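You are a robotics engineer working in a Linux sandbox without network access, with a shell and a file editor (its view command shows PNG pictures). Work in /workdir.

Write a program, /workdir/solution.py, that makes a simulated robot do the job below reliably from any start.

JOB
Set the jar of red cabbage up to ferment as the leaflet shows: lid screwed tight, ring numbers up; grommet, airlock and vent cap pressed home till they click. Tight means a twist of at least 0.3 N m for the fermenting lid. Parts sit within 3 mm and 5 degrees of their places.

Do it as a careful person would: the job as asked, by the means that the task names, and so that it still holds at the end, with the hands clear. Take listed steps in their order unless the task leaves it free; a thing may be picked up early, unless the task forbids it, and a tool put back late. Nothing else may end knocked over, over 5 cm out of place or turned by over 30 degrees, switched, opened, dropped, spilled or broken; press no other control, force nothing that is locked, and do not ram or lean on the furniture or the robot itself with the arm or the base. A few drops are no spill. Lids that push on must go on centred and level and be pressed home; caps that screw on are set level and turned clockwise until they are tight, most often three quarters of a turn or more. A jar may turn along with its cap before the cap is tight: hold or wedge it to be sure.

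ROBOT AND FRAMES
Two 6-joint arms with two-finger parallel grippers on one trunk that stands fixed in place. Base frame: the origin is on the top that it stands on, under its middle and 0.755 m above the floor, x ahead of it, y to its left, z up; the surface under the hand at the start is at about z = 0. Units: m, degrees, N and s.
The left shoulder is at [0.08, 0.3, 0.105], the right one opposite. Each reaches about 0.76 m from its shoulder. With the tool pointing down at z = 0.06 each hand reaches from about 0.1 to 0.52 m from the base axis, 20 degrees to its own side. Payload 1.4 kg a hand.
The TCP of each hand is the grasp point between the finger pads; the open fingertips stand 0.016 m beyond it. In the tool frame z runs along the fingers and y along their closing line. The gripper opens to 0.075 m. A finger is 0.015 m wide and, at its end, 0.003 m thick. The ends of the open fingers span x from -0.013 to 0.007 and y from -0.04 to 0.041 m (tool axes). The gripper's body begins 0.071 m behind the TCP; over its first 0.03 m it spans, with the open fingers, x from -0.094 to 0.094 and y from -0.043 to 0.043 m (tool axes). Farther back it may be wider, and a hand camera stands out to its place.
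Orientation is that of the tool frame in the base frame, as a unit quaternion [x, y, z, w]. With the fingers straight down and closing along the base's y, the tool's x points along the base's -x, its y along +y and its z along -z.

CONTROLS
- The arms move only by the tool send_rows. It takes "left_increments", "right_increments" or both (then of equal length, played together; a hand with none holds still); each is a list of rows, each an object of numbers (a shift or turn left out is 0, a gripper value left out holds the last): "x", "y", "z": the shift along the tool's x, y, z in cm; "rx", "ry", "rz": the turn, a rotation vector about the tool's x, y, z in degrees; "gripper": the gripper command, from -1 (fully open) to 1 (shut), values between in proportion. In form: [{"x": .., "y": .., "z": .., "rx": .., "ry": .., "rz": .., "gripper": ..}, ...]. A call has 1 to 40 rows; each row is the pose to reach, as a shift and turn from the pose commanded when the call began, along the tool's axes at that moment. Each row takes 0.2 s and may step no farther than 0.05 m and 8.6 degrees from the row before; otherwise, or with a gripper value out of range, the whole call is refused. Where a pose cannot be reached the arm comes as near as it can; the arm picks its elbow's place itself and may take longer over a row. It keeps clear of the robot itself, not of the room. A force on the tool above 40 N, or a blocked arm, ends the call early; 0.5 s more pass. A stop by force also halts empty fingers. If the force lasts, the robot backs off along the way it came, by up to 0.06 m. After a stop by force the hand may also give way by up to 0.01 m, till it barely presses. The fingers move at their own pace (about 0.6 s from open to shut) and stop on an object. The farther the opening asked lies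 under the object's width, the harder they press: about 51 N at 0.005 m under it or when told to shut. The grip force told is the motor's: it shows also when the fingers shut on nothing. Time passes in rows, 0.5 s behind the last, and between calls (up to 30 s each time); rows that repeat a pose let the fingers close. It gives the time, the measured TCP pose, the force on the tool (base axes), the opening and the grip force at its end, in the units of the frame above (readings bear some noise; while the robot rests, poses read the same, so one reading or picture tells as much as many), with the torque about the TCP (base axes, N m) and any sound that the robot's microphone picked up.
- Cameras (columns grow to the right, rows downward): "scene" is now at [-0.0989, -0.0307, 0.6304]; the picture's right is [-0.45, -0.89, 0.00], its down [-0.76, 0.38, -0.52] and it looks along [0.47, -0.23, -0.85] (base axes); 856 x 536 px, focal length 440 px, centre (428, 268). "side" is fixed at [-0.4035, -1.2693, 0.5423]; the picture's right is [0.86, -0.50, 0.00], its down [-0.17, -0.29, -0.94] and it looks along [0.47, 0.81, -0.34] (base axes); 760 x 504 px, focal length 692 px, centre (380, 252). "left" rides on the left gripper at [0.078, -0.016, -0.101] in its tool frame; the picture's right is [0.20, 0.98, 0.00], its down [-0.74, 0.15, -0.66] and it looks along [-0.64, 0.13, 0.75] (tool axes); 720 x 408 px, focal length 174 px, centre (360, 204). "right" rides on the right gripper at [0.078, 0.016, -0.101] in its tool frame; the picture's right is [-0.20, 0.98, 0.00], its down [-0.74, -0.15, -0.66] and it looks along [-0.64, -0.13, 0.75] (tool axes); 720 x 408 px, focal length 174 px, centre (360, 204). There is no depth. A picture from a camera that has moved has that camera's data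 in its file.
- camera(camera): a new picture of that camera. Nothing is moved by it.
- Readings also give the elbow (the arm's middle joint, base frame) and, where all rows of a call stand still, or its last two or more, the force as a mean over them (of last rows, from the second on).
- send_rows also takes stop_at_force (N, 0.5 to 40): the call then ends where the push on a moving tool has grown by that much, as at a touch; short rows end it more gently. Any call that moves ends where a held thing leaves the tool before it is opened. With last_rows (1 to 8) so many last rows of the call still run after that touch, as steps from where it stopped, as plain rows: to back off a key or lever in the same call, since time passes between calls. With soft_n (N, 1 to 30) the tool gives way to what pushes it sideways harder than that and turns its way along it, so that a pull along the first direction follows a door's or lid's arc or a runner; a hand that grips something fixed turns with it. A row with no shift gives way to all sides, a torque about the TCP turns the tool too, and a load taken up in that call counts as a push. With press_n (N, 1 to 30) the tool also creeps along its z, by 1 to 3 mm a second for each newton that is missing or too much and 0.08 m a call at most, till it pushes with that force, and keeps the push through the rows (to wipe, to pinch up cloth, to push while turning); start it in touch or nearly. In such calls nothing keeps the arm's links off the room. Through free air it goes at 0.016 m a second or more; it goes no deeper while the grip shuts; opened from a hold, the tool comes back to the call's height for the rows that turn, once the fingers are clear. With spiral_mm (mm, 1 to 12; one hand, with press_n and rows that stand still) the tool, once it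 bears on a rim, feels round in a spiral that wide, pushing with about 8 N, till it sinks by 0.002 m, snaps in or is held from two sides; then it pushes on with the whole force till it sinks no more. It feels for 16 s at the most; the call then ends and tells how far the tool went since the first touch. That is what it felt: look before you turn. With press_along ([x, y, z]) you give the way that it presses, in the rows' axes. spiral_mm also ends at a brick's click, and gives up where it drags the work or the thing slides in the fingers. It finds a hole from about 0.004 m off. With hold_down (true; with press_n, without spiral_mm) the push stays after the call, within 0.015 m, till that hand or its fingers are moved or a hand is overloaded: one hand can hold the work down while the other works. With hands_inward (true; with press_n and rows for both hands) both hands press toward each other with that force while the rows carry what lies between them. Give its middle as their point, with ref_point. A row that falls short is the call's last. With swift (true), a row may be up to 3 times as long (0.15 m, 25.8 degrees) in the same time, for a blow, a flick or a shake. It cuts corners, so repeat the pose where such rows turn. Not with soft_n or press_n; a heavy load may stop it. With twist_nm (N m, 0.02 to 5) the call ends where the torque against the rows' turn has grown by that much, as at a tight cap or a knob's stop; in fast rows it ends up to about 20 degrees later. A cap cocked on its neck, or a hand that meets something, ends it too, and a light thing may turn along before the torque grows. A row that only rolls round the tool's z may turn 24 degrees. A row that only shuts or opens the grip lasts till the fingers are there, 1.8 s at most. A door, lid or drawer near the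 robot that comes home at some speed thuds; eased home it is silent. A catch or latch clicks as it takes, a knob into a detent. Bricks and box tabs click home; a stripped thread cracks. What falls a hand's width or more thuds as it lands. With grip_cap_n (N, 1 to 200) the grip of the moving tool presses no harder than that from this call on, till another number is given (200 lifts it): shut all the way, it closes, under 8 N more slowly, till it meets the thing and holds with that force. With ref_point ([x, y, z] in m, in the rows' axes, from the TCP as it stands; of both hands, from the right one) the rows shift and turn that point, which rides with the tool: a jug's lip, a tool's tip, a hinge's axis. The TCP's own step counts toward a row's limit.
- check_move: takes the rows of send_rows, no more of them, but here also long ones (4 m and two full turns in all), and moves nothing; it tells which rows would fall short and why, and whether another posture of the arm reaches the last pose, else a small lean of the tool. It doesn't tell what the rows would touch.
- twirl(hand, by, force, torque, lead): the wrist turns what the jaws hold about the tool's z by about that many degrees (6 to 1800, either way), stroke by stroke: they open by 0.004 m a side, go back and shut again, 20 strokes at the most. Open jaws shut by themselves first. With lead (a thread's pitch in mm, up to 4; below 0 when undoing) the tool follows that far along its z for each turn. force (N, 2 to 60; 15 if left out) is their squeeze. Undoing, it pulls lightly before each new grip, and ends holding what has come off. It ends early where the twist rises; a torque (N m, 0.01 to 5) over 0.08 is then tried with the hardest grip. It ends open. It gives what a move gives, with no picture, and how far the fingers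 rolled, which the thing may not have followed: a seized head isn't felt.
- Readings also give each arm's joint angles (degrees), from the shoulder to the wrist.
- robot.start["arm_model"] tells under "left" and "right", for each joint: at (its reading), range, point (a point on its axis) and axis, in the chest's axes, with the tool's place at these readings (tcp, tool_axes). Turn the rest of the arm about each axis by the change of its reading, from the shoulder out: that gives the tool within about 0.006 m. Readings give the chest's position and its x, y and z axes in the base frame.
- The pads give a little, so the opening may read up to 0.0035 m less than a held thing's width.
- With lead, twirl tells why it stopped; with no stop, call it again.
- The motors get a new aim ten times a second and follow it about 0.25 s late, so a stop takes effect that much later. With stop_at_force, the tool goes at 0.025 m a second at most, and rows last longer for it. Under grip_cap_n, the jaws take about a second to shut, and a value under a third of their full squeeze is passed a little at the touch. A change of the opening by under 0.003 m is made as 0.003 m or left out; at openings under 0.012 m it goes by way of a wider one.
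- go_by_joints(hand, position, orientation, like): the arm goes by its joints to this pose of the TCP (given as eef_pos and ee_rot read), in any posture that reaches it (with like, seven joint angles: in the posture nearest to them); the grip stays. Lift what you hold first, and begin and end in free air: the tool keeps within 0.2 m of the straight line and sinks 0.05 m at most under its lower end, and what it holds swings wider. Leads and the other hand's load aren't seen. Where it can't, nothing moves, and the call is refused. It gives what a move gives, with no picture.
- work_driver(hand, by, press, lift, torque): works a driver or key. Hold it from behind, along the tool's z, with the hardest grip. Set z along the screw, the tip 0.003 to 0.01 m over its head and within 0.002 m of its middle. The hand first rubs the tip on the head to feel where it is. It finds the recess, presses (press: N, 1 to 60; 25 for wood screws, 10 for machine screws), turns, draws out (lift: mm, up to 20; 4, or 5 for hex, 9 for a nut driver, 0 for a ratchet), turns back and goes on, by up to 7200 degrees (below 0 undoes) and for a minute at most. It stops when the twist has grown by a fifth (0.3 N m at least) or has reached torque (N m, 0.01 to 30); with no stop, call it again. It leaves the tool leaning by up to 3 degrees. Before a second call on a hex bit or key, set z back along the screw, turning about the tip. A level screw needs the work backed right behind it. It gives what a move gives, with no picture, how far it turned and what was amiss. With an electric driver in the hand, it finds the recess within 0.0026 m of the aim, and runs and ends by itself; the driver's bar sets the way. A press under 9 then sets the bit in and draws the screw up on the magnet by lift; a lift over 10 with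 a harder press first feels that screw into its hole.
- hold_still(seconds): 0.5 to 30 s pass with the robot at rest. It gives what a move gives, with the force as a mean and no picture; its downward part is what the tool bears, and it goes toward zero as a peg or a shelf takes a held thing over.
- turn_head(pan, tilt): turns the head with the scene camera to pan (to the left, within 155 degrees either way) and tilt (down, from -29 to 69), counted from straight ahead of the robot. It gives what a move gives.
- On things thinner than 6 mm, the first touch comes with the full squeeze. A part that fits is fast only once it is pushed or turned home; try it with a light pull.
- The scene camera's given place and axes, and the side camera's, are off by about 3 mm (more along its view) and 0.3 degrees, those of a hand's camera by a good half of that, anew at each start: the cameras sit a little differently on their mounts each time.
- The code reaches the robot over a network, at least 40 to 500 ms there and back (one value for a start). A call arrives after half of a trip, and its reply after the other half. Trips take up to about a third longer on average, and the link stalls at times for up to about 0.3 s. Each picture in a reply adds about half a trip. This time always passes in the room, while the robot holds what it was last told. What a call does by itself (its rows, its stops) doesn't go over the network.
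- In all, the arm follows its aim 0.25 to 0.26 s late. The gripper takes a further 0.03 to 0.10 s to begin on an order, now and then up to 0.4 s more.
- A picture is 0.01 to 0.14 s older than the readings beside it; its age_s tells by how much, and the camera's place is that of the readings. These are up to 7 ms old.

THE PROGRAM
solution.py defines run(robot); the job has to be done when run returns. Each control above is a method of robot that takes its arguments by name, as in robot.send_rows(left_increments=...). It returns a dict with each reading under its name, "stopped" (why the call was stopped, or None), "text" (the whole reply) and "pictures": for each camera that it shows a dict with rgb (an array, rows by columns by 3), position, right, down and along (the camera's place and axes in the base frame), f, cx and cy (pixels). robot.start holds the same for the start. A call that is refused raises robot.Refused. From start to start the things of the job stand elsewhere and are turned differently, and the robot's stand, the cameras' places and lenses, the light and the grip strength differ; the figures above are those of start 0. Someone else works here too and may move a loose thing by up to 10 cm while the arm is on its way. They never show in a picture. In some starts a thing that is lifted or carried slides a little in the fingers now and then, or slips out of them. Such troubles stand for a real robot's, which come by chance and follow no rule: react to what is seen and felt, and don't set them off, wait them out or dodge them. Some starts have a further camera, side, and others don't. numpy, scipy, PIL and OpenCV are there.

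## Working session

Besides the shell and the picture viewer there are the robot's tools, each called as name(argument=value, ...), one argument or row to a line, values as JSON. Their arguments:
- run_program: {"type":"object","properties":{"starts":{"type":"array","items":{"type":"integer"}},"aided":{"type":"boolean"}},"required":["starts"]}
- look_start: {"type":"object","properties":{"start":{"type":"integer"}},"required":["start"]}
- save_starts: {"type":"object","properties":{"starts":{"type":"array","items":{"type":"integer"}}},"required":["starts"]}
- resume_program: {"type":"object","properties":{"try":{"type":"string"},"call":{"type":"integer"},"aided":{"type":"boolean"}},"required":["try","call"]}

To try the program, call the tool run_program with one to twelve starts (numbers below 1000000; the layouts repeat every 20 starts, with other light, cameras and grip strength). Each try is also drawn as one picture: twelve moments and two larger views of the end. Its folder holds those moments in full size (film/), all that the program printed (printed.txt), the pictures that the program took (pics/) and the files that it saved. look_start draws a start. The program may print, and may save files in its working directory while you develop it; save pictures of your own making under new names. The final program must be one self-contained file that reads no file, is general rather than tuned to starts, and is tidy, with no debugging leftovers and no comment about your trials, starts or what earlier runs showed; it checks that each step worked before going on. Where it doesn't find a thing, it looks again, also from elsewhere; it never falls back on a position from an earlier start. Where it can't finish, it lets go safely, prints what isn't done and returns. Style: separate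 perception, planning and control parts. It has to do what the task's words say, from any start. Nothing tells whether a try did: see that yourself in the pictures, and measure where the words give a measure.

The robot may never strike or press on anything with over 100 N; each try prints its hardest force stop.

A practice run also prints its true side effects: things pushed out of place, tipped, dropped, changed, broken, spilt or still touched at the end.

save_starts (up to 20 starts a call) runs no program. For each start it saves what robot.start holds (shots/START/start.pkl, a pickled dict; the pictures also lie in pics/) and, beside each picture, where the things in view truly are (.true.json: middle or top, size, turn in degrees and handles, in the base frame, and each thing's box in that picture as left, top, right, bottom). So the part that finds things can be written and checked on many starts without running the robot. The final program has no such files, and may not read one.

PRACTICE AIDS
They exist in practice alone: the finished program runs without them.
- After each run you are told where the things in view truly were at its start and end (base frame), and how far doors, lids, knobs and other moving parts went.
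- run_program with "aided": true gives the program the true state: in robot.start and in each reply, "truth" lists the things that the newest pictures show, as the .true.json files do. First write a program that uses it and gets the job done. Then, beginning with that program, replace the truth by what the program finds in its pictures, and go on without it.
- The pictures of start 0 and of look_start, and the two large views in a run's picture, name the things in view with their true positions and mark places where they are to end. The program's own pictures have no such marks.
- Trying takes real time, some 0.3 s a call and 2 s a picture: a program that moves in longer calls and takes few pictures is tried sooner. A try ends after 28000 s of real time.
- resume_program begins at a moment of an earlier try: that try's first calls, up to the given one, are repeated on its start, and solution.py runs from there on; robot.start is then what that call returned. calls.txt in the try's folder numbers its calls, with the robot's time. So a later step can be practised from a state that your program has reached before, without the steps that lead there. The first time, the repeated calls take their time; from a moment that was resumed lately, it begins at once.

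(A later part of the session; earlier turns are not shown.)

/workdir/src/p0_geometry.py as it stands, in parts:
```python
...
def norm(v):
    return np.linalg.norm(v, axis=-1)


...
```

```bash
cd /workdir && cat src/p2_robot.py src/p3_views.py
```

```text
# ======================================================================================
# Models: the robot
# ======================================================================================

SIDES = ("left", "right")
JOINT_AXES = (Z, Y, Y, Y, Z, X)
STIFFNESS = np.array([80.0, 80.0, 80.0, 10.0, 10.0, 10.0])
FULL_OPENING = 75 * MM

# One finger in the tool frame, with its pad on y = 0 (mm).
FINGER = np.array([(7, 0, 16), (-3, 0, 16), (7, 3, 16), (-3, 3, 16), (9.5, 0, -2), (10, 0, -68), (9.5, 25, -66),
                   (9.5, 19, -47), (-13, 0, 5), (-64, 0, -68), (-55, 20, -68)]) * MM
FINGERTIP = FINGER[[0, 1, 4, 8]]
FINGERS = {sign: Block(FINGER * (1, sign, 1)) for sign in (-1, 1)}
HEEL = Block.box((-95, -50), (0, 25), (-72, -49))  # Only the finger on the tool's +y side has one.
HAND_BODY = [Block.box((-84, -2), (-54, 54), (-102, -64)), Block.drum(-44, 0, 33, (-200, -100))]
HAND_CAMERA = [Block.box((60, 96), (-34, 34), (-122, -88)), Block.box((-20, 70), (-22, 22), (-150, -112))]
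ARM_LINKS = {0: Block.drum(0, 0, 55, (-105, 40)),
             1: Block.box((-30, 295), (-42, 42), (-36, 36)),
             2: Block.box((-30, 285), (-40, 40), (-30, 75)),
             3: Block.box((-30, 105), (-40, 40), (-55, 55))}


FINGER_BACK = np.array([(-4.1, -1.9, 8), (-51.2, 1.1, -45)]) * MM
FINGER_FRONT = np.array([(7, 1.5, 14), (9.6, 2.8, -2), (10.1, 5, -17), (9.6, 11.8, -32), (9.2, 18.1, -46)]) * MM


def finger_edges(eye):
    """The outlines of the open fingers, in the tool frame, as the hand's camera sees them."""
    lines = []
    for sign in (-1, 1):
        for corners, out in ((FINGER_BACK, -1), (FINGER_FRONT, 1)):
            corners = (corners + (0, FULL_OPENING / 2, 0)) * (1, sign, 1)
            lines += [(a, b, (0, out * sign, 0)) for a, b in zip(corners, corners[1:])]
    return lines


class Arm:
    """Kinematics of one arm as its motors tell them, in the robot's base frame.

    The joints are a turn about the vertical, three about parallel level axes, a sideways swing
    and a roll. Their angles count from the arm stretched out along x.
    """

    def __init__(self, model, chest):
        live = [i for i, axis in enumerate(model["axis"]) if any(axis)]
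        point = np.array(model["point"])[live] + chest
        axis = unit(np.array(model["axis"])[live])
        at = np.array(model["at"])[live] * DEG
        wrist = point[4] + axis[4] * dot(point[5] - point[4], axis[4])
        self.start_pose = pose(np.array(model["tcp"]) + chest,
                               Rotation.from_matrix(np.transpose(model["tool_axes"])).as_matrix())
        self.foot = np.r_[point[0, :2], point[1, 2]]
        heading = np.arctan2(-axis[1, 0], axis[1, 1])
        spans = np.diff([self.foot, point[1], point[2], point[3], wrist], axis=0) @ turn(Z, heading)[:3, :3]
        pitch = np.arctan2(-spans[1:, 2], spans[1:, 0])
        self.links = np.r_[0, np.hypot(spans[:, 0], spans[:, 2]), 0]
        self.tool = np.eye(4)
        swing = np.arcsin(dot(self.start_pose[:3, 2], axis[1]))
        q = np.r_[heading, pitch[0], np.diff(pitch), swing, 0]
        sign = np.sign([dot(frame[:3, k], a) for frame, k, a in zip(self.chain(q), JOINT_AXES, axis)])
        q[5] = sign[5] * at[5]
        self.tool = inverse(self.chain(q)[-1]) @ self.start_pose
        ends = (np.array(model["range"])[live] * DEG - at[:, None]) * sign[:, None] + q[:, None]
        self.low, self.high = ends.min(1), ends.max(1)
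        self.low[2] = max(self.low[2], 12 * DEG)

    def chain(self, q):
        """The frames of the six links and of the tool."""
        frames = [pose(self.foot)]
        for i, axis in enumerate(JOINT_AXES):
            joint = turn(axis, q[..., i])
            joint[..., 0, 3] = self.links[i]
            frames.append(frames[-1] @ joint)
        return frames[1:] + [frames[-1] @ self.tool]

    def forward(self, q):
        return self.chain(q)[-1]

    def joints_for(self, T):
        """Joint angles (elbow up) for tool pose(s); NaN where the arm is too short."""
        wrist = T @ inverse(self.tool)
        offset = wrist[..., :3, 3] - self.foot
        heading = np.arctan2(offset[..., 1], offset[..., 0])
        axes = turn(Z, -heading) @ wrist
        swing = np.arcsin(np.clip(axes[..., 1, 0], -1, 1))
        pitch = np.arctan2(-axes[..., 2, 0], axes[..., 0, 0])
        rest = turn(Z, -swing) @ turn(Y, -pitch) @ axes
        _, shoulder, upper, fore, last, _ = self.links
        out = norm(offset[..., :2]) - shoulder - last * np.cos(pitch)
        down = -offset[..., 2] - last * np.sin(pitch)
        bend = (out ** 2 + down ** 2 - upper ** 2 - fore ** 2) / (2 * upper * fore)
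        elbow = np.arccos(np.where(np.abs(bend) < 1, bend, np.nan))
        lift = np.arctan2(down, out) - np.arctan2(fore * np.sin(elbow), upper + fore * np.cos(elbow))
        return np.stack([heading, lift, elbow, pitch - lift - elbow, swing,
                         np.arctan2(rest[..., 2, 1], rest[..., 1, 1])], -1)

    def margin(self, q):
        """The angle left to the nearest joint limit."""
        return np.nan_to_num(np.minimum(q - self.low, self.high - q).min(-1), nan=-1.0)

    @staticmethod
    def jacobian(frames, point):
        """Shift of a point that rides with the tool, and the tool's turn, for each joint's turn."""
        axes = np.stack([f[..., :3, k] for f, k in zip(frames, JOINT_AXES)], -2)
        levers = point[..., None, :] - np.stack([f[..., :3, 3] for f in frames[:6]], -2)
        return np.swapaxes(np.concatenate([np.cross(axes, levers), axes], -1), -1, -2)


class CameraModel:
    """An uncertain state that turns a reading into a camera's true pose."""

    def __init__(self, state, spread):
        self.state, self.first_cov = state, np.diag(np.square(spread))
        self.cov = self.first_cov.copy()

    def predict(self, reading):
        """The camera's world pose and its covariance."""
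        T, by_state = self.camera(reading, self.state)
        return T, by_state @ self.cov @ by_state.T

    def learn(self, camera, measured, information, pull):
        """Takes in what a picture tells, as normal equations for a step from the measured pose.
        A surprise makes the model less sure of what it knew before."""
        for doubt in (0.001, 0.02, 0.2, 1.0):
            state, prior = self.state, np.linalg.inv(self.cov + doubt * self.first_cov)
            for _ in range(3):
                T, by_state = camera(state)
                total = prior + by_state.T @ information @ by_state
                state = state + np.linalg.solve(total, by_state.T @ (pull + information @ difference(measured, T))
                                                + prior @ (self.state - state))
            if (state - self.state) @ prior @ (state - self.state) < 12:
                break
        self.state, self.cov = state, np.linalg.inv(total)


class HeadModel(CameraModel):
    """Where the scene camera truly is, given where it is said to be."""

    def __init__(self, base):
        super().__init__(np.zeros(6), np.repeat([4 * MM, 0.4 * DEG], 3))
        self.base = base

    def expect(self, told):
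        self.cov += 0.02 * self.first_cov
        return told

    def camera(self, told, state):
        """The camera's world pose and its derivative by the state."""
        T = self.base @ told
        return T @ nudged(np.eye(4), state), in_axes_of(T)


class ArmModel(CameraModel):
    """Where an arm truly is, given its readings. Every picture of its camera refines the state:
    offsets of the joints, their sag under gravity, their play, and the poses of foot and camera."""

    OFFSET, SAG, PLAY, FOOT, MOUNT = (slice(i, i + 6) for i in range(0, 30, 6))
    PLAY_SPREAD = np.array([0.15, 0.06, 0.06, 0.12, 0.12, 0.15]) * DEG

    def __init__(self, arm, base, told_camera):
        self.arm, self.base = arm, base
        self.mount = inverse(arm.start_pose) @ told_camera
        self.seen_at = arm.joints_for(arm.start_pose)
        state = np.zeros(30)
        state[self.OFFSET] = np.array([0, 0.25, 0.9, 0, 0, 0]) * DEG
        state[self.SAG] = np.array([0, 0.5, -1.2, 3.5, 4.5, 1.5]) * DEG
        state[self.FOOT] = (0, 0, 0, 0, -1 * DEG, 0)
        super().__init__(state, np.r_[np.array([0.7, 0.7, 0.7, 3, 1.5, 4]) * DEG,
                                      np.array([0.1, 1, 1, 1.5, 1.5, 1.5]) * DEG, self.PLAY_SPREAD,
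                                      np.array([6, 6, 3]) * MM, np.array([0.4, 0.5, 0.5]) * DEG,
                                      np.array([1.7, 1.7, 2.5]) * MM, [0.2 * DEG] * 3])

    def lever(self, q):
        frames = self.arm.chain(q)
        return -self.arm.jacobian(frames, frames[-1][..., :3, 3])[..., 2, :]

    def bend(self, q, state):
        return state[self.OFFSET] + state[self.PLAY] + state[self.SAG] * self.lever(q)

    def stand(self, state):
        foot = pose(self.arm.foot)
        return self.base @ nudged(foot, state[self.FOOT]) @ inverse(foot)

    def chain(self, q, state=None):
        """World frames of the links and the tool at these readings."""
        state = self.state if state is None else state
        stand = self.stand(state)
        return [stand @ frame for frame in self.arm.chain(q + self.bend(q, state))]

    def tool(self, q):
        return self.chain(q)[-1]

    def joints_for(self, T):
        """The readings at which the tool has the given world pose(s)."""
        true = self.arm.joints_for(inverse(self.stand(self.state)) @ T)
        return true - self.bend(true - self.bend(true, self.state), self.state)

    def torques(self, q, point, force):
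        """The joint torques that give a force at a point of the tool frame."""
        frames = self.chain(q)
        rates = self.arm.jacobian(frames, apply(frames[-1], [point])[..., 0, :])[..., :3, :]
        return (np.asarray(force)[..., None] * rates).sum(-2)

    def lens(self, state=None):
        """The camera's pose in the tool frame."""
        return self.mount @ nudged(np.eye(4), (self.state if state is None else state)[self.MOUNT])

    def mounting(self, state):
        """That pose and its derivative by the state."""
        T = self.lens(state)
        return T, np.hstack([np.zeros((6, 24)), in_axes_of(T)])

    def expect(self, q):
        """Gets ready for a new picture: the play of the joints that have moved is unknown again."""
        kept = np.ones(30)
        kept[self.PLAY] = np.exp(-np.abs(q - self.seen_at) / (np.array([1, 8, 8, 8, 8, 8]) * DEG) - 0.03)
        self.state *= kept
        self.cov *= np.outer(kept, kept)
        self.cov[self.PLAY, self.PLAY] += np.diag((1 - kept[self.PLAY] ** 2) * self.PLAY_SPREAD ** 2)
        self.seen_at = q
        return q

    def camera(self, q, state):
        """The camera's world pose and its derivative by the state."""
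        frames = self.chain(q, state)
        T = frames[-1] @ self.lens(state)
        by_joint = self.arm.jacobian(frames, T[:3, 3])
        by_foot = carried(T[:3, 3] - frames[0][:3, 3]) @ in_axes_of(self.base)
        return T, np.hstack([by_joint, by_joint * self.lever(q), by_joint, by_foot, in_axes_of(T)])

    def blocks(self, q, opening, with_camera=True):
        """The arm's bodies in the world."""
        frames = self.chain(q)
        hand = [block.moved(pose((0, sign * opening / 2, 0))) for sign, block in (*FINGERS.items(), (1, HEEL))]
        hand += HAND_BODY + (HAND_CAMERA if with_camera else [])
        return [b.moved(frames[-1]) for b in hand] + [b.moved(frames[i]) for i, b in ARM_LINKS.items()]


# ======================================================================================
# Perception: pictures and where they were taken from
# ======================================================================================

class View:
    """A picture, the world pose of its camera, and the bodies that hide things from it."""

    def __init__(self, name, picture):
        self.name = name
        self.image = picture["rgb"].astype(np.float32)
        self.size = np.array(self.image.shape[1::-1])
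        self.focal = picture["f"]
        self.centre = np.array([picture["cx"], picture["cy"]]) - 0.5
        axes = np.c_[picture["right"], picture["down"], picture["along"]]
        self.told = pose(picture["position"], Rotation.from_matrix(axes).as_matrix())
        self.T = self.told
        self.blocks = []
        self.maps = {}

    @property
    def eye(self):
        return self.T[:3, 3]

    def project(self, points, T=None):
        local = apply(inverse(self.T if T is None else T), points)
        return local[..., :2] / np.maximum(local[..., 2:], 1e-3) * self.focal + self.centre

    def depth(self, points):
        return (points - self.eye) @ self.T[:3, 2]

    def frames(self, points, border=4):
        """Which points lie in the picture."""
        at = self.project(points)
        return (self.depth(points) > 0.02) & ((at > border) & (at < self.size - 1 - border)).all(-1)

    def sees(self, points, more=()):
        """Which points lie in the picture with nothing known in front of them."""
        seen = self.frames(points)
        for block in (*self.blocks, *more):
            seen &= ~block.hides(self.eye, points)
        return seen

    @staticmethod
    def sample(image, at):
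        flat = at.reshape(-1, at.shape[-2], 2).astype(np.float32)
        values = cv2.remap(image, flat, None, cv2.INTER_LINEAR, borderMode=cv2.BORDER_REPLICATE)
        return values.reshape(at.shape[:-1] + image.shape[2:])

    def greenness(self):
        """Tells board and leaflet from the wooden table, whatever the light."""
        smooth = cv2.GaussianBlur(self.image, (0, 0), 1.0) + 4
        return np.log(smooth[..., 1] / smooth[..., 0])

    def across(self, points, runs, outs):
        """Where edges appear, and the direction in the picture that leads out across them."""
        at = self.project(points)
        normal = unit(self.project(points + 1e-4 * runs) - at)[:, ::-1] * (1, -1)
        return at, normal * np.sign(dot(self.project(points + 1e-4 * outs) - at, normal))[:, None]

    def profiles(self, image, at, normal, offsets):
        """The image along short lines across edges, each a mean of three side by side."""
        line = at[:, None] + offsets[:, None] * normal[:, None]
        run = (normal[:, ::-1] * (1, -1))[:, None]
        return sum(self.sample(image, line + k * run) for k in (-1, 0, 1)) / 3

    def slope(self, points, normal):
        """Pixels that a point moves along the normal for each metre that it moves in the world."""
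        local = apply(inverse(self.T), points)
        rate = np.c_[normal, -dot(normal, local[:, :2]) / local[:, 2]] * (self.focal / local[:, 2:])
        return rate @ self.T[:3, :3].T


def peak(score, offsets, reach):
    """The best offset of each row, between samples, favouring those near zero; and its score."""
    best = (score * np.exp(-0.5 * (offsets / reach) ** 2))[:, 1:-1].argmax(1) + 1
    before, at, after = (score[np.arange(len(score)), best + k] for k in (-1, 0, 1))
    shift = np.clip((before - after) / np.minimum(before - 2 * at + after, -1e-9) / 2, -1, 1)
    return offsets[best] + shift * (offsets[1] - offsets[0]), np.where(at >= np.maximum(before, after) * 0.9, at, 0)


def spread_along(lines, spacing):
    """Points along lines, with each one's run, outward direction and the number of its line."""
    parts = []
    for number, (a, b, out) in enumerate(lines):
        count = max(2, int(norm(b - a) / spacing))
        parts.append((a + (b - a) * np.linspace(0.04, 0.96, count)[:, None], np.tile(unit(b - a), (count, 1)),
                      np.tile(out, (count, 1)), np.full(count, number)))
    return [np.concatenate(column) for column in zip(*parts)]


def brightness_edges(view, points, runs, outs, reach):
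    """Finds where it gets darker across the given edges. Gives which were found, where, and their normals."""
    if "brightness" not in view.maps:
        view.maps["brightness"] = view.image @ np.array([0, 0.6, 0.4], np.float32)
    at, normal = view.across(points, runs, outs)
    offsets = np.arange(-reach - 1, reach + 1.1, 0.5)
    level = view.profiles(view.maps["brightness"], at, normal, offsets)
    offset, fall = peak(level[:, :-2] - level[:, 2:], offsets[1:-1], reach)
    return fall > np.maximum(3, 0.05 * level.mean(1)), at + offset[:, None] * normal, normal


def colour_edges(view, points, runs, outs, reach):
    """The same for the edges of something dull grey against any other colour."""
    at, normal = view.across(points, runs, outs)
    offsets = np.arange(-reach - 2, reach + 2.1, 0.5)
    rgb = view.profiles(view.image, at, normal, offsets)
    grey = np.exp(-np.square(np.ptp(rgb, axis=-1) / 25) - np.square(rgb.mean(-1) / 110))
    offset, change = peak(norm(rgb[:, 5:-3] - rgb[:, 3:-5]) * grey[:, :-8], offsets[4:-4], reach)
    return change > 2.5, at + offset[:, None] * normal, normal


def find_board(view):
    """The board's rough pose in the base frame, from a picture whose pose is taken as told."""
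    cell, count = 5 * MM, 300
    middle = np.array([0.3, 0.0, BOARD_TOP])
    x, y = grid(*[(np.arange(count) - count / 2) * cell] * 2)
    size = np.round(2 * BOARD_HALF[::-1] / cell).astype(int)
    green, best = view.greenness(), (0.0, None)
    green = np.clip(green - np.percentile(green, 96), -0.5, 0) + 0.25

    def summed(image, grow):
        return cv2.boxFilter(image, -1, tuple(int(s) for s in size + grow), normalize=False,
                             borderType=cv2.BORDER_CONSTANT)

    for yaw in np.arange(-90, 90, 3) * DEG:
        frame = pose(middle) @ turn(Z, yaw)
        points = apply(frame, np.c_[x, y, 0 * x]).reshape(count, count, 3)
        level = view.sample(green, view.project(points)) * view.frames(points)
        score = (summed(level, 0) - 0.8 * (summed(level, 12) - summed(level, 0))) / size.prod()
        index = np.unravel_index(score.argmax(), score.shape)
        if score[index] > best[0]:
            best = score[index], pose(points[index] * (1, 1, 0), frame[:3, :3])
    return best[1] if best[0] > 0.08 else None


def lock_on(view, cov, rng):
    """A pose near the view's own under which the board's outline roughly fits the picture."""
    points, runs, outs, _ = spread_along(board_edges(view.eye), 15 * MM)
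    seen = view.sees(points)
    if seen.sum() < 10:
        return view.T
    normal = view.across(points[seen], runs[seen], outs[seen])[1]
    green, mean, spread = view.greenness(), np.zeros(6), cov * 1.5
    for width in (16, 10, 6, 4, 3):
        steps = rng.multivariate_normal(mean, spread, 400)
        tried = pose(view.eye + steps[:, :3], Rotation.from_rotvec(steps[:, 3:]).as_matrix() @ view.T[:3, :3])
        at = view.project(points[seen], tried)
        framed = ((at > 0) & (at < view.size)).all(-1)
        smooth = cv2.GaussianBlur(green, (0, 0), width / 3)
        step = view.sample(smooth, at - width / 2 * normal) - view.sample(smooth, at + width / 2 * normal)
        score = np.where(framed, np.clip(step, -0.2, 0.5), 0.15).mean(1) - 0.002 * dot(steps, steps @ np.linalg.inv(cov))
        elite = steps[np.argsort(-score)[:30]]
        mean, spread = elite.mean(0), np.cov(elite.T) + 0.1 * spread
    return nudged(view.T, mean)


def fit_lines(view, lines_from, find_edges, spacing, guess, cov, reaches):
    """Moves the view to where known lines fall on edges of its picture. Gives the share of them
    that fit and the normal equations for a further step."""
    prior = np.linalg.inv(cov)
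    for reach in reaches:
        edges = spread_along(lines_from(view.eye), spacing)
        seen = view.sees(edges[0])
        if seen.sum() < 15:
            return 0.0, None, None
        points, runs, outs, line = (column[seen] for column in edges)
        found, target, normal = find_edges(view, points, runs, outs, reach)
        variance = 0.6 ** 2 + 0.25 ** 2 * np.bincount(line)[line]
        for again in (True, True, True, False):
            misses = dot(target - view.project(points), normal)
            slope = view.slope(points, normal)
            rows = -np.c_[slope, np.cross(points - view.eye, slope)]
            weight = found * robust_weight(misses, 0.45 * reach) / variance
            information, pull = rows.T @ (rows * weight[:, None]), rows.T @ (weight * misses)
            if again:
                view.T = nudged(view.T, np.linalg.solve(information + prior, pull + prior @ difference(guess, view.T)))
    return np.mean(found & (np.abs(misses) < 0.7)), information, pull


def localise(view, model, reading, rng):
    """Sets the view's pose from the fixed edges in it and teaches the camera's model what they show."""
    guess, cov = model.predict(reading)
    doubt = np.sqrt(np.diag(cov))
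    view.T, cov = guess, cov + spread_of(2 * MM, 0.3 * DEG)
    if (doubt[3:].max() + doubt[:3].max() / 0.3) * view.focal > 4:
        view.T = lock_on(view, cov, rng)
    view.fit, information, pull = fit_lines(view, board_edges, brightness_edges, 8 * MM, guess, cov, (6, 4, 3, 2))
    if view.fit > 0.5:
        model.learn(lambda state: model.camera(reading, state), view.T, information, pull)
    view.T, view.cov = model.predict(reading)
    view.cov = 2 * view.cov + spread_of(0.4 * MM, 0.08 * DEG)


def check_mount(view, model):
    """Teaches an arm's model how its camera is mounted, from the open fingers in the picture."""
    view, guess = copy.copy(view), model.lens()
    view.T, view.blocks = guess, []
    cov = model.first_cov[model.MOUNT, model.MOUNT] * 1.5
    share, information, pull = fit_lines(view, finger_edges, colour_edges, 1.5 * MM, guess, cov, (10, 7, 5, 3, 2))
    if share > 0.7:
        model.learn(model.mounting, view.T, information / 3, pull / 3)


def board_gain(view):
    """Gains for red, green and blue that give the board its own colour, if enough of it is seen."""
    x, y = grid(np.linspace(-1, 1, 12) * (BOARD_HALF[X] - 0.01), np.linspace(-1, 1, 30) * (BOARD_HALF[Y] - 0.01))
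    points = np.c_[x, y, np.full(len(x), BOARD_TOP)]
    points = points[view.sees(points)]
    if len(points) < 30:
        return None
    colours = view.sample(view.image, view.project(points)) + 1
    level = colours.mean(1, keepdims=True)
    colour = np.median(colours / level, 0) * np.percentile(level, 65)
    return (BOARD_COLOUR / colour).astype(np.float32)


class Sight:
    """Turns pictures into views with known poses and even colours."""

    def __init__(self, arms, start_pictures):
        self.arms = arms
        self.lenses = {side: View(side, start_pictures[side]) for side in SIDES}
        self.base, self.models = None, {}
        self.gains = {name: [] for name in (*SIDES, "scene")}
        self.rng = np.random.default_rng(0)

    def anchor(self, picture):
        """Fixes the world frame to the board in a scene picture. Tells whether that worked."""
        view = View("scene", picture)
        board = find_board(view)
        if board is None:
            return False
        model = HeadModel(inverse(board))
        model.cov *= 9
        view.T, view.blocks = model.predict(view.told)[0], [HOLDER, CABBAGE, GLASS]
        localise(view, model, view.told, self.rng)
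        if view.fit < 0.5:
            return False
        board = view.told @ inverse(view.T)
        base = inverse(pose(board[:3, 3] * (1, 1, 0)) @ turn(Z, np.arctan2(board[1, 0], board[0, 0])))
        self.base = base
        self.models = {side: ArmModel(self.arms[side], base, self.lenses[side].told) for side in SIDES}
        self.models["scene"] = HeadModel(base)
        return True

    def view(self, name, picture, joints, openings, things=()):
        view, model = View(name, picture), self.models[name]
        reading = model.expect(view.told if name == "scene" else joints[name])

        def opaque():
            arms = [self.models[side].blocks(joints[side], openings[side], side != name) for side in SIDES]
            return [HOLDER, CABBAGE, *arms[0], *arms[1]]

        if name != "scene" and openings[name] > FULL_OPENING - 1 * MM:
            check_mount(view, model)
        view.blocks = [*opaque(), GLASS, *things]
        localise(view, model, reading, self.rng)
        gain = board_gain(view) if view.fit > 0.5 else None
        if gain is not None:
            self.gains[name].append(gain)
        if self.gains[name]:
            view.image = view.image * np.median(self.gains[name], 0)
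        view.blocks = opaque()
        return view
```

```bash
cd /workdir && cat dev/mock.py; cat dev/sum.sh; cat dev/t46.py
```

```text
"""dry run of the job's logic: python3 dev/mock.py layout fault_rate seed [v]"""
import sys,glob,pickle,json,time
exec(''.join(open(f).read() for f in sorted(glob.glob('/workdir/src/p*.py'))))
np.set_printoptions(linewidth=200,precision=1,suppress=True)
L,RATE,SEED=int(sys.argv[1]),float(sys.argv[2]),int(sys.argv[3]); V=len(sys.argv)>4; rng=np.random.default_rng(SEED)
def say(*a):
    if V or str(a[0]).startswith(('TROUBLE','FAULT','==','  setting','  LOST')): print(*a,flush=True)
note=begin=lambda *a:None
tell=lambda s:np.round(s.place/MM); truly=lambda p:str(np.round(W[p][:3,3]/MM)); in_tool=lambda a,b:''
def mark(step): say('==',step.part.name,'calls',R.n); R.step=step
def finish(): print('END calls',R.n,np.array([norm((W[p]-home(p))[:3,3])/MM for p in STEP_OF]),'turn %.0f'%(R.turn/DEG),'snapped',len(R.snapped),'min gap %.0f'%(R.gap/MM))
st=pickle.load(open(f'/workdir/shots/{L}/start.pkl','rb'))
t={t['name']:t for c in('side','left','right','scene') for f in glob.glob(f'/workdir/shots/{L}/pics/000_{c}.true.json') for t in json.load(open(f))['things']}
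b=np.array(t['fermenting board']['centre'])*(1,1,0)
def true_pose(t):
    c=np.array(t['centre'])-b; tilt=t['tilt']*DEG
    if tilt>1: return along_axis(c,np.r_[-np.sin(tilt)*np.array([np.cos(t['yaw']*DEG),np.sin(t['yaw']*DEG)]),np.cos(tilt)])
    be=np.abs(c[:2])-BOARD_HALF; return along_axis(c,UP*np.cos(tilt)+np.eye(3)[be.argmax()]*np.sign(c)*np.sin(tilt))
W={p:true_pose(t[p.name]) for p in PARTS}
FRICTION=FRICTION*1e-3; _ST=STIFFNESS
def fault(k): return rng.uniform()<RATE*k
def scatter(p):
    for _ in range(99):
        spot=np.r_[rng.uniform(-100,100),rng.uniform(-290,290),0]*MM
        if norm(spot)>.12 and all(norm((W[o][:3,3]-spot)[:2])>.07 for o in W if o is not p): break
    g=ways_to_rest(p,spot); W[p]=g[rng.integers(len(g))].T
class Robot:
    class Refused(Exception): pass
    def __init__(s):
        s.start=st; s.r={k:v for k,v in st.items() if k!='pictures'}; s.n=0; s.held={}; s.turn=0; s.snapped=set(); s.gap=1; s.step=None
        s.cmd={h:pose(st[h+'_eef_pos'],Rotation.from_quat(st[h+'_ee_rot']).as_matrix()) for h in SIDES}
    def put(s,h,T):
        s.r=dict(s.r,**{h+'_eef_pos':T[:3,3].copy(),h+'_ee_rot':Rotation.from_matrix(T[:3,:3]).as_quat()},stopped=None,heard=None); s.n+=1
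    def camera(s,camera): s.n+=1; return {'pictures':{camera:st['pictures'][camera]}}
    def turn_head(s,**k): return s.r
    def go_by_joints(s,hand,position,orientation):
        s.cmd[hand]=pose(position,Rotation.from_quat(orientation).as_matrix()); s.put(hand,s.cmd[hand]); return s.r
    def send_rows(s,grip_cap_n=None,**k):
        (key,rows),=k.items(); h=key.split('_')[0]; hand=RIG.hands[h]; last=np.eye(4); assert 0<len(rows)<=40
        for r in rows:
            T=pose(np.array([r['x'],r['y'],r['z']])/100,spin(np.array([r['rx'],r['ry'],r['rz']])*DEG)); d=difference(T,last); last=T
            assert np.isfinite(T).all()
            if norm(d[:3])>.05 or norm(d[3:])>8.6*DEG: print('REFUSED',norm(d[:3]),norm(d[3:])/DEG); raise s.Refused('step')
        before=hand.tool; T=s.cmd[h]=s.cmd[h]@last; s.put(h,T); RIG.readings=s.r; g=rows[-1].get('gripper'); p=s.step and s.step.part
        if h in s.held:
            if g is None and fault(.01) and not s.step.engaged(home(s.step.base),W[p]): say('FAULT slide'); s.held[h]=s.held[h]@turn(Y,rng.normal()*10*DEG)@pose((0,0,-2*MM))
            W[p]=hand.tool@s.held[h]; o=s.step.offset(home(s.step.base),W[p])
            if norm(o[:2])<.012:
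                floor=s.step.seat+(np.clip(1-s.turn/(520*DEG),0,1)*6*MM if p is LID else 0) if not fault(.1) or s.step.engaged(home(s.step.base),before@s.held[h]) else s.step.entry
                if o[2]<floor: s.put(h,pose(UP*(floor-o[2]))@T); RIG.readings=s.r; W[p]=hand.tool@s.held[h]
                if p is LID and o[2]<-.004: s.turn-=difference(hand.tool,before)[5]; s.r[h+'_moment']=np.array([0,0,.13+max(0,s.turn-520*DEG)*2.5]); s.r[h+'_wrist_force']=np.zeros(3)
            elif g is None and fault(.03): say('FAULT slip'); del s.held[h]; scatter(p); s.r.update({'stopped':'left the tool',h+'_grip_width':0.0})
        if g is not None:
            w=(1-g)/2*.075
            if g<1 and s.held.pop(h,None) is not None and W[p][2,3]<.06: W[p]=rested(Sighting(p,W[p],LOOSE)).T
            if g<1 and p is FLOAT and s.step.engaged(home(AIRLOCK),W[p]): W[p]=home(p)
            if g==1 and h in s.held: w=s.r[h+'_grip_width']
            elif g==1 and p and norm(W[p][:3,3]-hand.tool[:3,3])<.06 and not fault(.05):
                w=round((s.r[h+'_grip_width']-WIDTH[0])*0+WIDTH[0],4); s.held[h]=inverse(hand.tool)@W[p]
            s.r[h+'_grip_width']=w
        elif fault(.003): say('FAULT stop'); s.r['stopped']='force'; s.cmd[h]=hand.arm.forward(hand.q)
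        if hand.load.any() and getattr(s,'force',0)>18 and p not in s.snapped and not fault(.2): s.snapped.add(p); s.r['heard']='snap'
        if ROOM: s.gap=min(s.gap,hand.body.gaps(hand.q,[o for o in ROOM.obstacles(hand,p,s.step and s.step.base) if o is not BOARD and o is not JAR_WALL and o is not CABBAGE])[0,:-1].min())
        return s.r
R=Robot(); ROOM=None; WIDTH=[0]
_take=Room.take
def take(self,hand,part,hold,width): WIDTH[0]=width; return _take(self,hand,part,hold,width)
Room.take=take
_push=Work.push
def push(self,f): R.force=f; _push(self,f); R.force=0
Work.push=push
_follow=Hand.follow
def follow(self,*a,**k):
    global STIFFNESS
    STIFFNESS=_ST*1e6
    try: _follow(self,*a,**k)
    finally: STIFFNESS=_ST
Hand.follow=follow
_press=Hand.press
def press(self,q,point,force): self.follow(q[None],self.model.torques(q,point,force))
Hand.press=press
def anchor(self,picture):
    self.base=pose(-b); self.models={h:ArmModel(self.arms[h],self.base,self.lenses[h].told) for h in SIDES}; self.models['scene']=HeadModel(self.base); return True
Sight.anchor=anchor
_ri=Room.__init__
def ri(self,rig):
    global RIG,ROOM; _ri(self,rig); RIG,ROOM=rig,self
Room.__init__=ri
def view(self,name,picture,joints,openings,things=()):
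    v=View(name,picture); v.T,v.cov=self.models[name].predict(v.told if name=='scene' else joints[name]); v.fit=1; return v
Sight.view=view
def seen(p,q=.8,noise=.4):
    s=Sighting(p,nudged(W[p],rng.normal(size=6)*np.repeat([noise*MM,noise*DEG],3)),LOOSE); s.match=s.sharp=q; s.shown=2; return s
def search(part,views,*a,**k): return None if fault(.2) else seen(part)
def look_over(known,view,earlier,others):
    if fault(.1) and W[known.part][2,3]<.06: say('FAULT moved'); scatter(known.part)
    return seen(known.part,.8 if norm(W[known.part][:3,3]-known.place)<.01 else .1)
sunk_float=lambda views: W[FLOAT] if norm((W[FLOAT]-home(FLOAT))[:3,3])<.004 else None
def gauge(guess,marks,views,others): return [seen(guess.part,.8 if norm(W[guess.part][:3,3]-guess.place)<.015 and not fault(.03) else .1)]+[seen(PLATE) if m.part is PLATE else m for m in marks]
exec(open('/workdir/dev/mock_more.py').read())
t0=time.time(); run(R); print('%.0f s'%(time.time()-t0))
#!/bin/bash
# sum.sh NNN : troubles and final offsets of a batch
for d in /workdir/runs/$1_*; do echo "--- $(basename $d) $(grep '^== end' $d/log.txt)"; grep -E "^==|TROUBLE|LOST|Trace|Error|thud|crack|sunk|setting" $d/log.txt | grep -v SOUND | awk '/^==/{t=$0;next}{if(t){split(t,a," t=");print " ["a[1]" t="a[2]"]";t=""} print}' | sed 's/; the commanded pose is now the measured one//' | cut -c1-${2:-150}
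grep FINAL $d/log.txt | sed -E 's/.*true \[ *(-?[0-9]+)\. +(-?[0-9]+)\. +(-?[0-9]+)\.\] tilt ([0-9]+).*/\1,\2,\3t\4/' | xargs echo "  final"; done
"""planner stress test: t46.py moved|dropped N [part]"""
import sys; B=sys.argv[1:]+['']; sys.argv=sys.argv[:1]
from t18 import *
from multiprocessing import Pool
def case(seed):
    rng=np.random.default_rng(seed); s=seed%20; st,base,models,loose=world(s)
    steps=[x for x in LEAFLET if B[2] in x.part.name+'.']; step=steps[(seed//20+seed)%len(steps)]; k=LEAFLET.index(step); p=step.part
    stack={JAR:home(JAR),**{x.part:home(x.part) for x in LEAFLET[:k]}}; loose={x.part:loose[x.part] for x in LEAFLET[k:] if x.part in loose}
    if p not in loose: return None
    T0=loose.pop(p); obs=[BOARD,HOLDER,CABBAGE,JAR_WALL,*SOCKETS,*BACKDROP,HEAD_POST.moved(base)]+[Solid(q.shape,x) for q,x in (*loose.items(),*stack.items()) if q is not JAR]
    for _ in range(200):
        d=Shape.revolve((rng.uniform(.03,.1),0),rng.uniform(0,7))
        if B[0]=='moved': T=settled(p,pose(d)@T0)
        else:
            c=T0[:3,3]*rng.uniform()+d; c[2]=.018; w=ways_to_rest(p,c); tilts=list(p.rests); tilt=tilts[rng.integers(len(tilts))]
            if p in(RING,FLOAT) and rng.uniform()<.3: tilt=np.pi
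            T=settled(p,along_axis(c,Shape.revolve((np.sin(tilt),np.cos(tilt)),rng.uniform(0,7))))
        if min(o.distance(apply(T,p.shape.surface)).min() for o in obs[1:])>.004 and min(norm((apply(base,[m.arm.foot])[0]-T[:3,3])[:2]) for m in models.values())>.11: break
    return s,base,models,step,T,obs,stack,loose
def job(seed):
    c=case(seed)
    if c is None: return
    s,base,models,step,T,obs,stack,loose=c; t0=time.process_time(); line='%4d L%-2d %-8s %s t%.0f:'%(seed,s,step.part.name.split()[-1],np.round(T[:3,3]/MM),angle_between(T[:3,2],UP)/DEG); kind='fail'
    P=Planner(models,step,stack[step.base],obs)
    for n in range(4):
        r=P.plan(T)
        if r is None: line+=' NONE'; break
        line+=' '+show(r[0],step)
        if r[1]: kind='direct' if n==0 else 'shift%d'%n; break
        w=P.setting_down(r[0]); T=w.tool@w.hold; line+=' -> %s t%.0f'%(np.round(T[:2,3]/MM),angle_between(T[:3,2],UP)/DEG)
    return step.part.name,kind,line+' %.0fs'%(time.process_time()-t0)
if __name__=='__main__':
    R=[]
    for r in Pool(2).imap(job,range(int(B[1]))):
        if r:
            R.append(r)
            if r[1]!='direct': print(r[1],r[2],flush=True)
    import collections
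    for p in STEP_OF: print(p.name,dict(collections.Counter(r[1] for r in R if r[0]==p.name)))
```

```bash
cd /workdir && cat dev/t40.py | head -60; cat dev/mock_more.py; grep -h "key heard" runs/02[56]_*/log.txt | sort | uniq -c; grep -h "STOPPED" runs/02[56]_*/log.txt | cut -c1-150 | sort | uniq -c
```

```text
"""part finder on logged views: t40.py survey|looks [run pattern] [part pattern]"""
from lib import *
from t24 import mk
from multiprocessing import Pool
cv2.setNumThreads(1)
def say(*a): pass
def truth_pose(e,p):
    t=e['truth'].get(p.name)
    if t is None: return None
    c=np.array(t['centre'])-np.r_[e['truth']['fermenting board']['centre'][:2],0]; tilt=t['tilt']*DEG
    if 1<tilt<2.5: return along_axis(c,np.r_[-np.sin(tilt)*np.array([np.cos(t['yaw']*DEG),np.sin(t['yaw']*DEG)]),np.cos(tilt)])
    be=np.abs(c[:2])-BOARD_HALF; return along_axis(c,UP*np.cos(tilt)+np.eye(3)[be.argmax()]*np.sign(c)*np.sin(tilt))
def getter(run):
    D=pickle.load(open(f'/workdir/dev/set/{run}.pkl','rb')); cache={}
    def get(n):
        if n not in cache:
            e=D['L'][n]; e=dict(e,pic=dict(e['pic'],rgb=cv2.imdecode(e['pic']['rgb'],1))); cache[n]=mk(e,e['T']); cache[n].n=n
        return cache[n]
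    return D,get
def err(s,T): return (np.nan,np.nan) if s is None or T is None else (norm(s.place-T[:3,3])/MM,abs(angle_between(s.axis,UP)-angle_between(T[:3,2],UP))/DEG)
def desc(s,T): return 'none' if s is None else 'q%.2f m%.2f s%.2f sh%.1f d=%s ang %.0f'%(s.quality,s.match,s.sharp,s.shown,np.round((s.place-T[:3,3])/MM,1),err(s,T)[1])
def job(run):
    D,get=getter(run); S=[n for n,e in D['L'].items() if e['tag']=='survey']; views=[get(n) for n in S]; found={}; out=[]
    for p in PARTS:
        t0=time.process_time(); T=truth_pose(D['L'][S[-1]],p)
        if PP not in p.name+'.':
            if T is not None: found[p]=Sighting(p,T,LOOSE_)
            continue
        s=search(p,views,[x.solid for x in found.values()]+SOCKETS+SCREENS); out.append(('survey',run,p.name,0,err(s,T),s and s.quality,desc(s,T),time.process_time()-t0))
        if s: found[p]=s
    if MODE=='looks':
      for p in [st.part for st in LEAFLET if st.part in found and PP in st.part.name+'.']:
        known=found.pop(p); mine=[]; others=[x.solid for x in found.values()]+SCREENS
        for k,n in enumerate([n for tag,n in D['looks'] if tag==p.name]):
            v=get(n); T=truth_pose(v.e,p)
            if T[2,3]>.06 or v.e['truth'][p.name]['at']<max(t['at'] for t in v.e['truth'].values()): continue
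            t0=time.process_time()
            s=look_over(known,v,mine[-2:] or sharpest(views,known.place,2,others),others)
            moved=norm(T[:3,3]-known.place)>.009
            ok=s is not None and s.quality>.4 and norm(s.place-known.place)<12*MM
            if moved and not v.sees(known.place[None])[0]: ok=False
            out.append(('look' if ok else 'moved' if moved else 'LOST',run,p.name,n,err(s,T),s and s.quality,desc(s,T)+' '+known.debug,time.process_time()-t0))
            if ok: known=s; mine.append(v)
            else:
                mine=[]; views2=[v]+([get(n+1)] if n+1 in D['L'] and D['L'][n+1]['cam']=='scene' else [])
                s=search(p,views2,others+SOCKETS+SCREENS); out.append(('again',run,p.name,n,err(s,T),s and s.quality,desc(s,T),0))
                known=s if s and (err(s,T)[0]<6 or p in ROLLERS) else Sighting(p,T,LOOSE_); views=views2 if moved else views
    return out
LOOSE_=spread_of(2*MM,3*DEG)
MODE,RP,PP=(sys.argv[1:]+['','',''])[:3]
if __name__=='__main__':
    runs=[f.split('/')[-1][:-4] for f in sorted(glob.glob(f'/workdir/dev/set/*{RP}*.pkl'))]
    R=[r for o in Pool(2).map(job,runs,1) for r in o]
    for kind in('survey','look','again'):
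        for p in PARTS:
            X=[r for r in R if r[0]==kind and r[2]==p.name]
            if X: E=np.array([r[4] for r in X]); print('%-6s %-8s n%3d pos med %.1f p90 %.1f max %.1f | ang med %.1f p90 %.1f max %.0f | q med %.2f min %.2f | %.2fs'%(kind,p.name.split()[-1],len(X),*np.nanpercentile(E[:,0],[50,90,100]),*np.nanpercentile(E[:,1],[50,90,100]),np.median([r[5] or 0 for r in X]),min(r[5] or 0 for r in X),np.mean([r[7] for r in X])))
    for r in R:
        if r[0] in('LOST','moved') or (r[0]!='moved' and not(r[4][0]<4.5 and r[4][1]<12)): print(r[0],r[1][4:],r[2].split()[-1],r[3],r[6])
      1   key heard pop
     43   key heard snap
      1   key heard thud
      1 STOPPED stopped in row 10 (left hand): the held thing left the tool; the commanded pose is now the measured one
      1 STOPPED stopped in row 6 (right hand): the held thing left the tool; the commanded pose is now the measured one
```

```bash
cd /workdir && for d in runs/025_*; do grep -l "left the tool" $d/log.txt; done; grep -B14 -A6 "left the tool" runs/025_*46*/log.txt | cut -c1-210; echo; grep -B8 -A6 "left the tool" runs/025_*51*/log.txt | cut -c1-210; grep -h "moved \[" runs/02[56]_*/log.txt | sed -E 's/.*measure c[0-9]+ pics \[[0-9, ]*\] ([a-z]+) .*moved (\[.*\])/\1 \2/' | python3 -c "
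import sys,numpy as np
for l in sys.stdin:
    n,v=l.split(' ',1); v=np.array(v.strip()[1:-1].split(),float)
    if np.linalg.norm(v[:3])>3.5 or np.linalg.norm(v[3:])>6: print(n,v)
"
```

```text
runs/025_start46/log.txt
runs/025_start51/log.txt
  ended [-0.5  -0.11  1.11] tilt 0.4 fast True
== grommet t=385 resume at 235 cpu 35
grasp plan_transfer right lean 95 cost 6.5
  look c241 pics [83, 69] grommet q0.83 (m0.82 s0.84 sh2.0) at [133.6 -86.5  10.9] tilt 87.8 | true [134. -87.  11.] tilt 90
  look c243 pics [84, 83] grommet q0.80 (m0.86 s0.76 sh2.0) at [133.5 -86.3  10.7] tilt 89.5 | true [134. -87.  11.] tilt 90
  at grasp [ 0.55  0.28 -1.47 -0.11 -0.16 -0.21]
  look c245 pics [85, 83, 84] grommet q0.77 (m0.80 s0.75 sh3.0) at [133.9 -86.2  10.2] tilt 88.4 | true [134. -87.  11.] tilt 90
  at grasp [-0.43  0.4  -0.54 -0.23  0.77 -0.85]
  closed 17.2 force 8.2
  watcher left
    merits [1.02 0.96 1.09]
  measure c252 pics [86, 87] grommet q0.42 (m0.28 s0.52 sh1.5) at [ -3.2  -3.6 203.2] tilt 5.1 | true [ -2.  -4. 203.] tilt 3 moved [-0.9  -0.02 -0.96 -4.19  3.57]
       lid s0.62 sh1.1 ring s0.76 sh1.5 cam [ 2.3  2.3 -0.4]
  offset [-2.57 -4.1  73.39] entry 49.0 tilt 5.1
STOPPED stopped in row 6 (right hand): the held thing left the tool; the commanded pose is now the measured one
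  key stopped in row 6 (right hand) the held thing left the tool; the commanded pose is now the measured one
TROUBLE stopped in row 6 (right hand): the held thing left the tool; the commanded pose is now the measured one true [  2.   0. 177.] tilt 52
  LOST grommet
spot grommet None
  pic 101 left fit 0.00
  pic 107 right fit 0.00
spot grommet grommet q0.43 (m0.06 s0.67 sh2.0) at [ -62.9 -202.4   20.5] tilt 82.0 | true [  2.   0. 177.] tilt 48
grasp plan_transfer right lean 95 cost 9.5

== stoneware weight t=105 resume at 68 cpu 12
grasp plan_transfer left lean 22 cost 2.8
  look c74 pics [31, 11, 1] weight q0.67 (m0.66 s0.68 sh3.0) at [135.4 137.7  22.7] tilt 15.4 | true [135. 137.  24.] tilt 16
  look c76 pics [32, 31] weight q0.88 (m0.77 s0.96 sh2.0) at [135.6 137.   23. ] tilt 15.2 | true [135. 137.  24.] tilt 16
  at grasp [ 0.14 -1.51 -2.23  0.08 -0.08  0.34]
  look c78 pics [33, 31, 32] weight q0.86 (m0.69 s0.97 sh2.9) at [135.7 137.   23. ] tilt 15.0 | true [135. 137.  24.] tilt 16
  at grasp [ 0.3  -0.58 -0.68 -1.49 -0.03  0.39]
  closed 24.1 force 54.3
STOPPED stopped in row 10 (left hand): the held thing left the tool; the commanded pose is now the measured one
  key heard thud
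  key stopped in row 10 (left hand) the held thing left the tool; the commanded pose is now the measured one
  SOUND ['heard: thud']
TROUBLE stopped in row 10 (left hand): the held thing left the tool; the commanded pose is now the measured one true [135. 102.  24.] tilt 16
  LOST stoneware weight
spot stoneware weight weight q0.87 (m0.74 s0.96 sh4.0) at [135.9 101.4  23. ] tilt 14.5 | true [135. 102.  24.] tilt 16
grasp plan_transfer right lean 30 cost 3.6
  look c108 pics [43, 42, 40] weight q0.87 (m0.76 s0.94 sh3.0) at [135.6 102.8  22.7] tilt 14.7 | true [135. 102.  24.] tilt 16
  look c110 pics [44, 43] weight q0.84 (m0.71 s0.92 sh2.0) at [135.2 103.5  22.3] tilt 15.1 | true [135. 102.  24.] tilt 16
  at grasp [ 1.53  0.9   0.68 -0.31  0.64 -0.17]
airlock [-2.81 -1.35 -3.34 -0.65  2.34]
float [-4.57 -1.44  1.84 -1.43 -0.45]
float [-1.71 -1.19 -2.36  2.12  9.69]
grommet [-3.56  0.24  1.45 -5.2   9.33]
cap [-3.3  -1.13  1.7   0.77  0.42]
float [-3.48 -0.95  3.51  1.44 -0.76]
airlock [ 2.03 -0.04 -3.31 -0.11 -0.94]
float [-4.88 -2.41  1.85 -1.87  1.55]
float [-0.44  0.24  0.16 -5.74 -2.21]
cap [ 0.99 -0.16  3.46 -2.83  1.74]
plate [-2.92  1.76  1.31  0.51 -0.21]
airlock [10.19  1.18  0.96 -0.28 -7.89]
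float [-3.72  0.39  0.78 -2.6   2.08]
float [-1.02  1.83  0.33  8.18  1.61]
cap [-2.66 -2.2   1.38  0.21  0.12]
grommet [ 7.53  1.43 -0.36 -0.12 -2.28]
airlock [-3.77 -0.15  3.99  1.14  1.09]
grommet [ 3.01 -1.61 -1.64 -2.51  2.93]
float [-3.67 -0.46  0.65  0.08 -0.74]
cap [-1.63  1.22  3.01 -1.86  2.41]
airlock [ 3.44 -0.32  1.6   1.37 -0.52]
airlock [-3.45 -0.4   1.49  0.69  0.2 ]
float [-2.53 -0.64  3.8  -1.98 -0.62]
cap [-6.3  -1.62  2.87  4.27  2.79]
float [-4.43 -1.49  1.89  1.11 -0.58]
airlock [ 1.49 -3.36  2.95 -0.42  2.87]
float [-1.84 -0.81  5.33  0.28 -0.15]
float [-3.62 -1.54  0.81 -0.6   1.46]
cap [-1.62 -0.51  3.1  -0.82 -0.15]
grommet [ 0.14 -1.3   0.3  -6.84 -0.1 ]
float [-4.29 -0.27  3.09  0.24  0.13]
lid [-3.25  1.2  -1.13  1.66  1.05]
ring [ 2.4  -0.58  6.05  8.49 -6.52]
grommet [3.47 1.18 2.81 1.91 0.96]
plate [-2.91  2.74  2.06  0.28  0.46]
```

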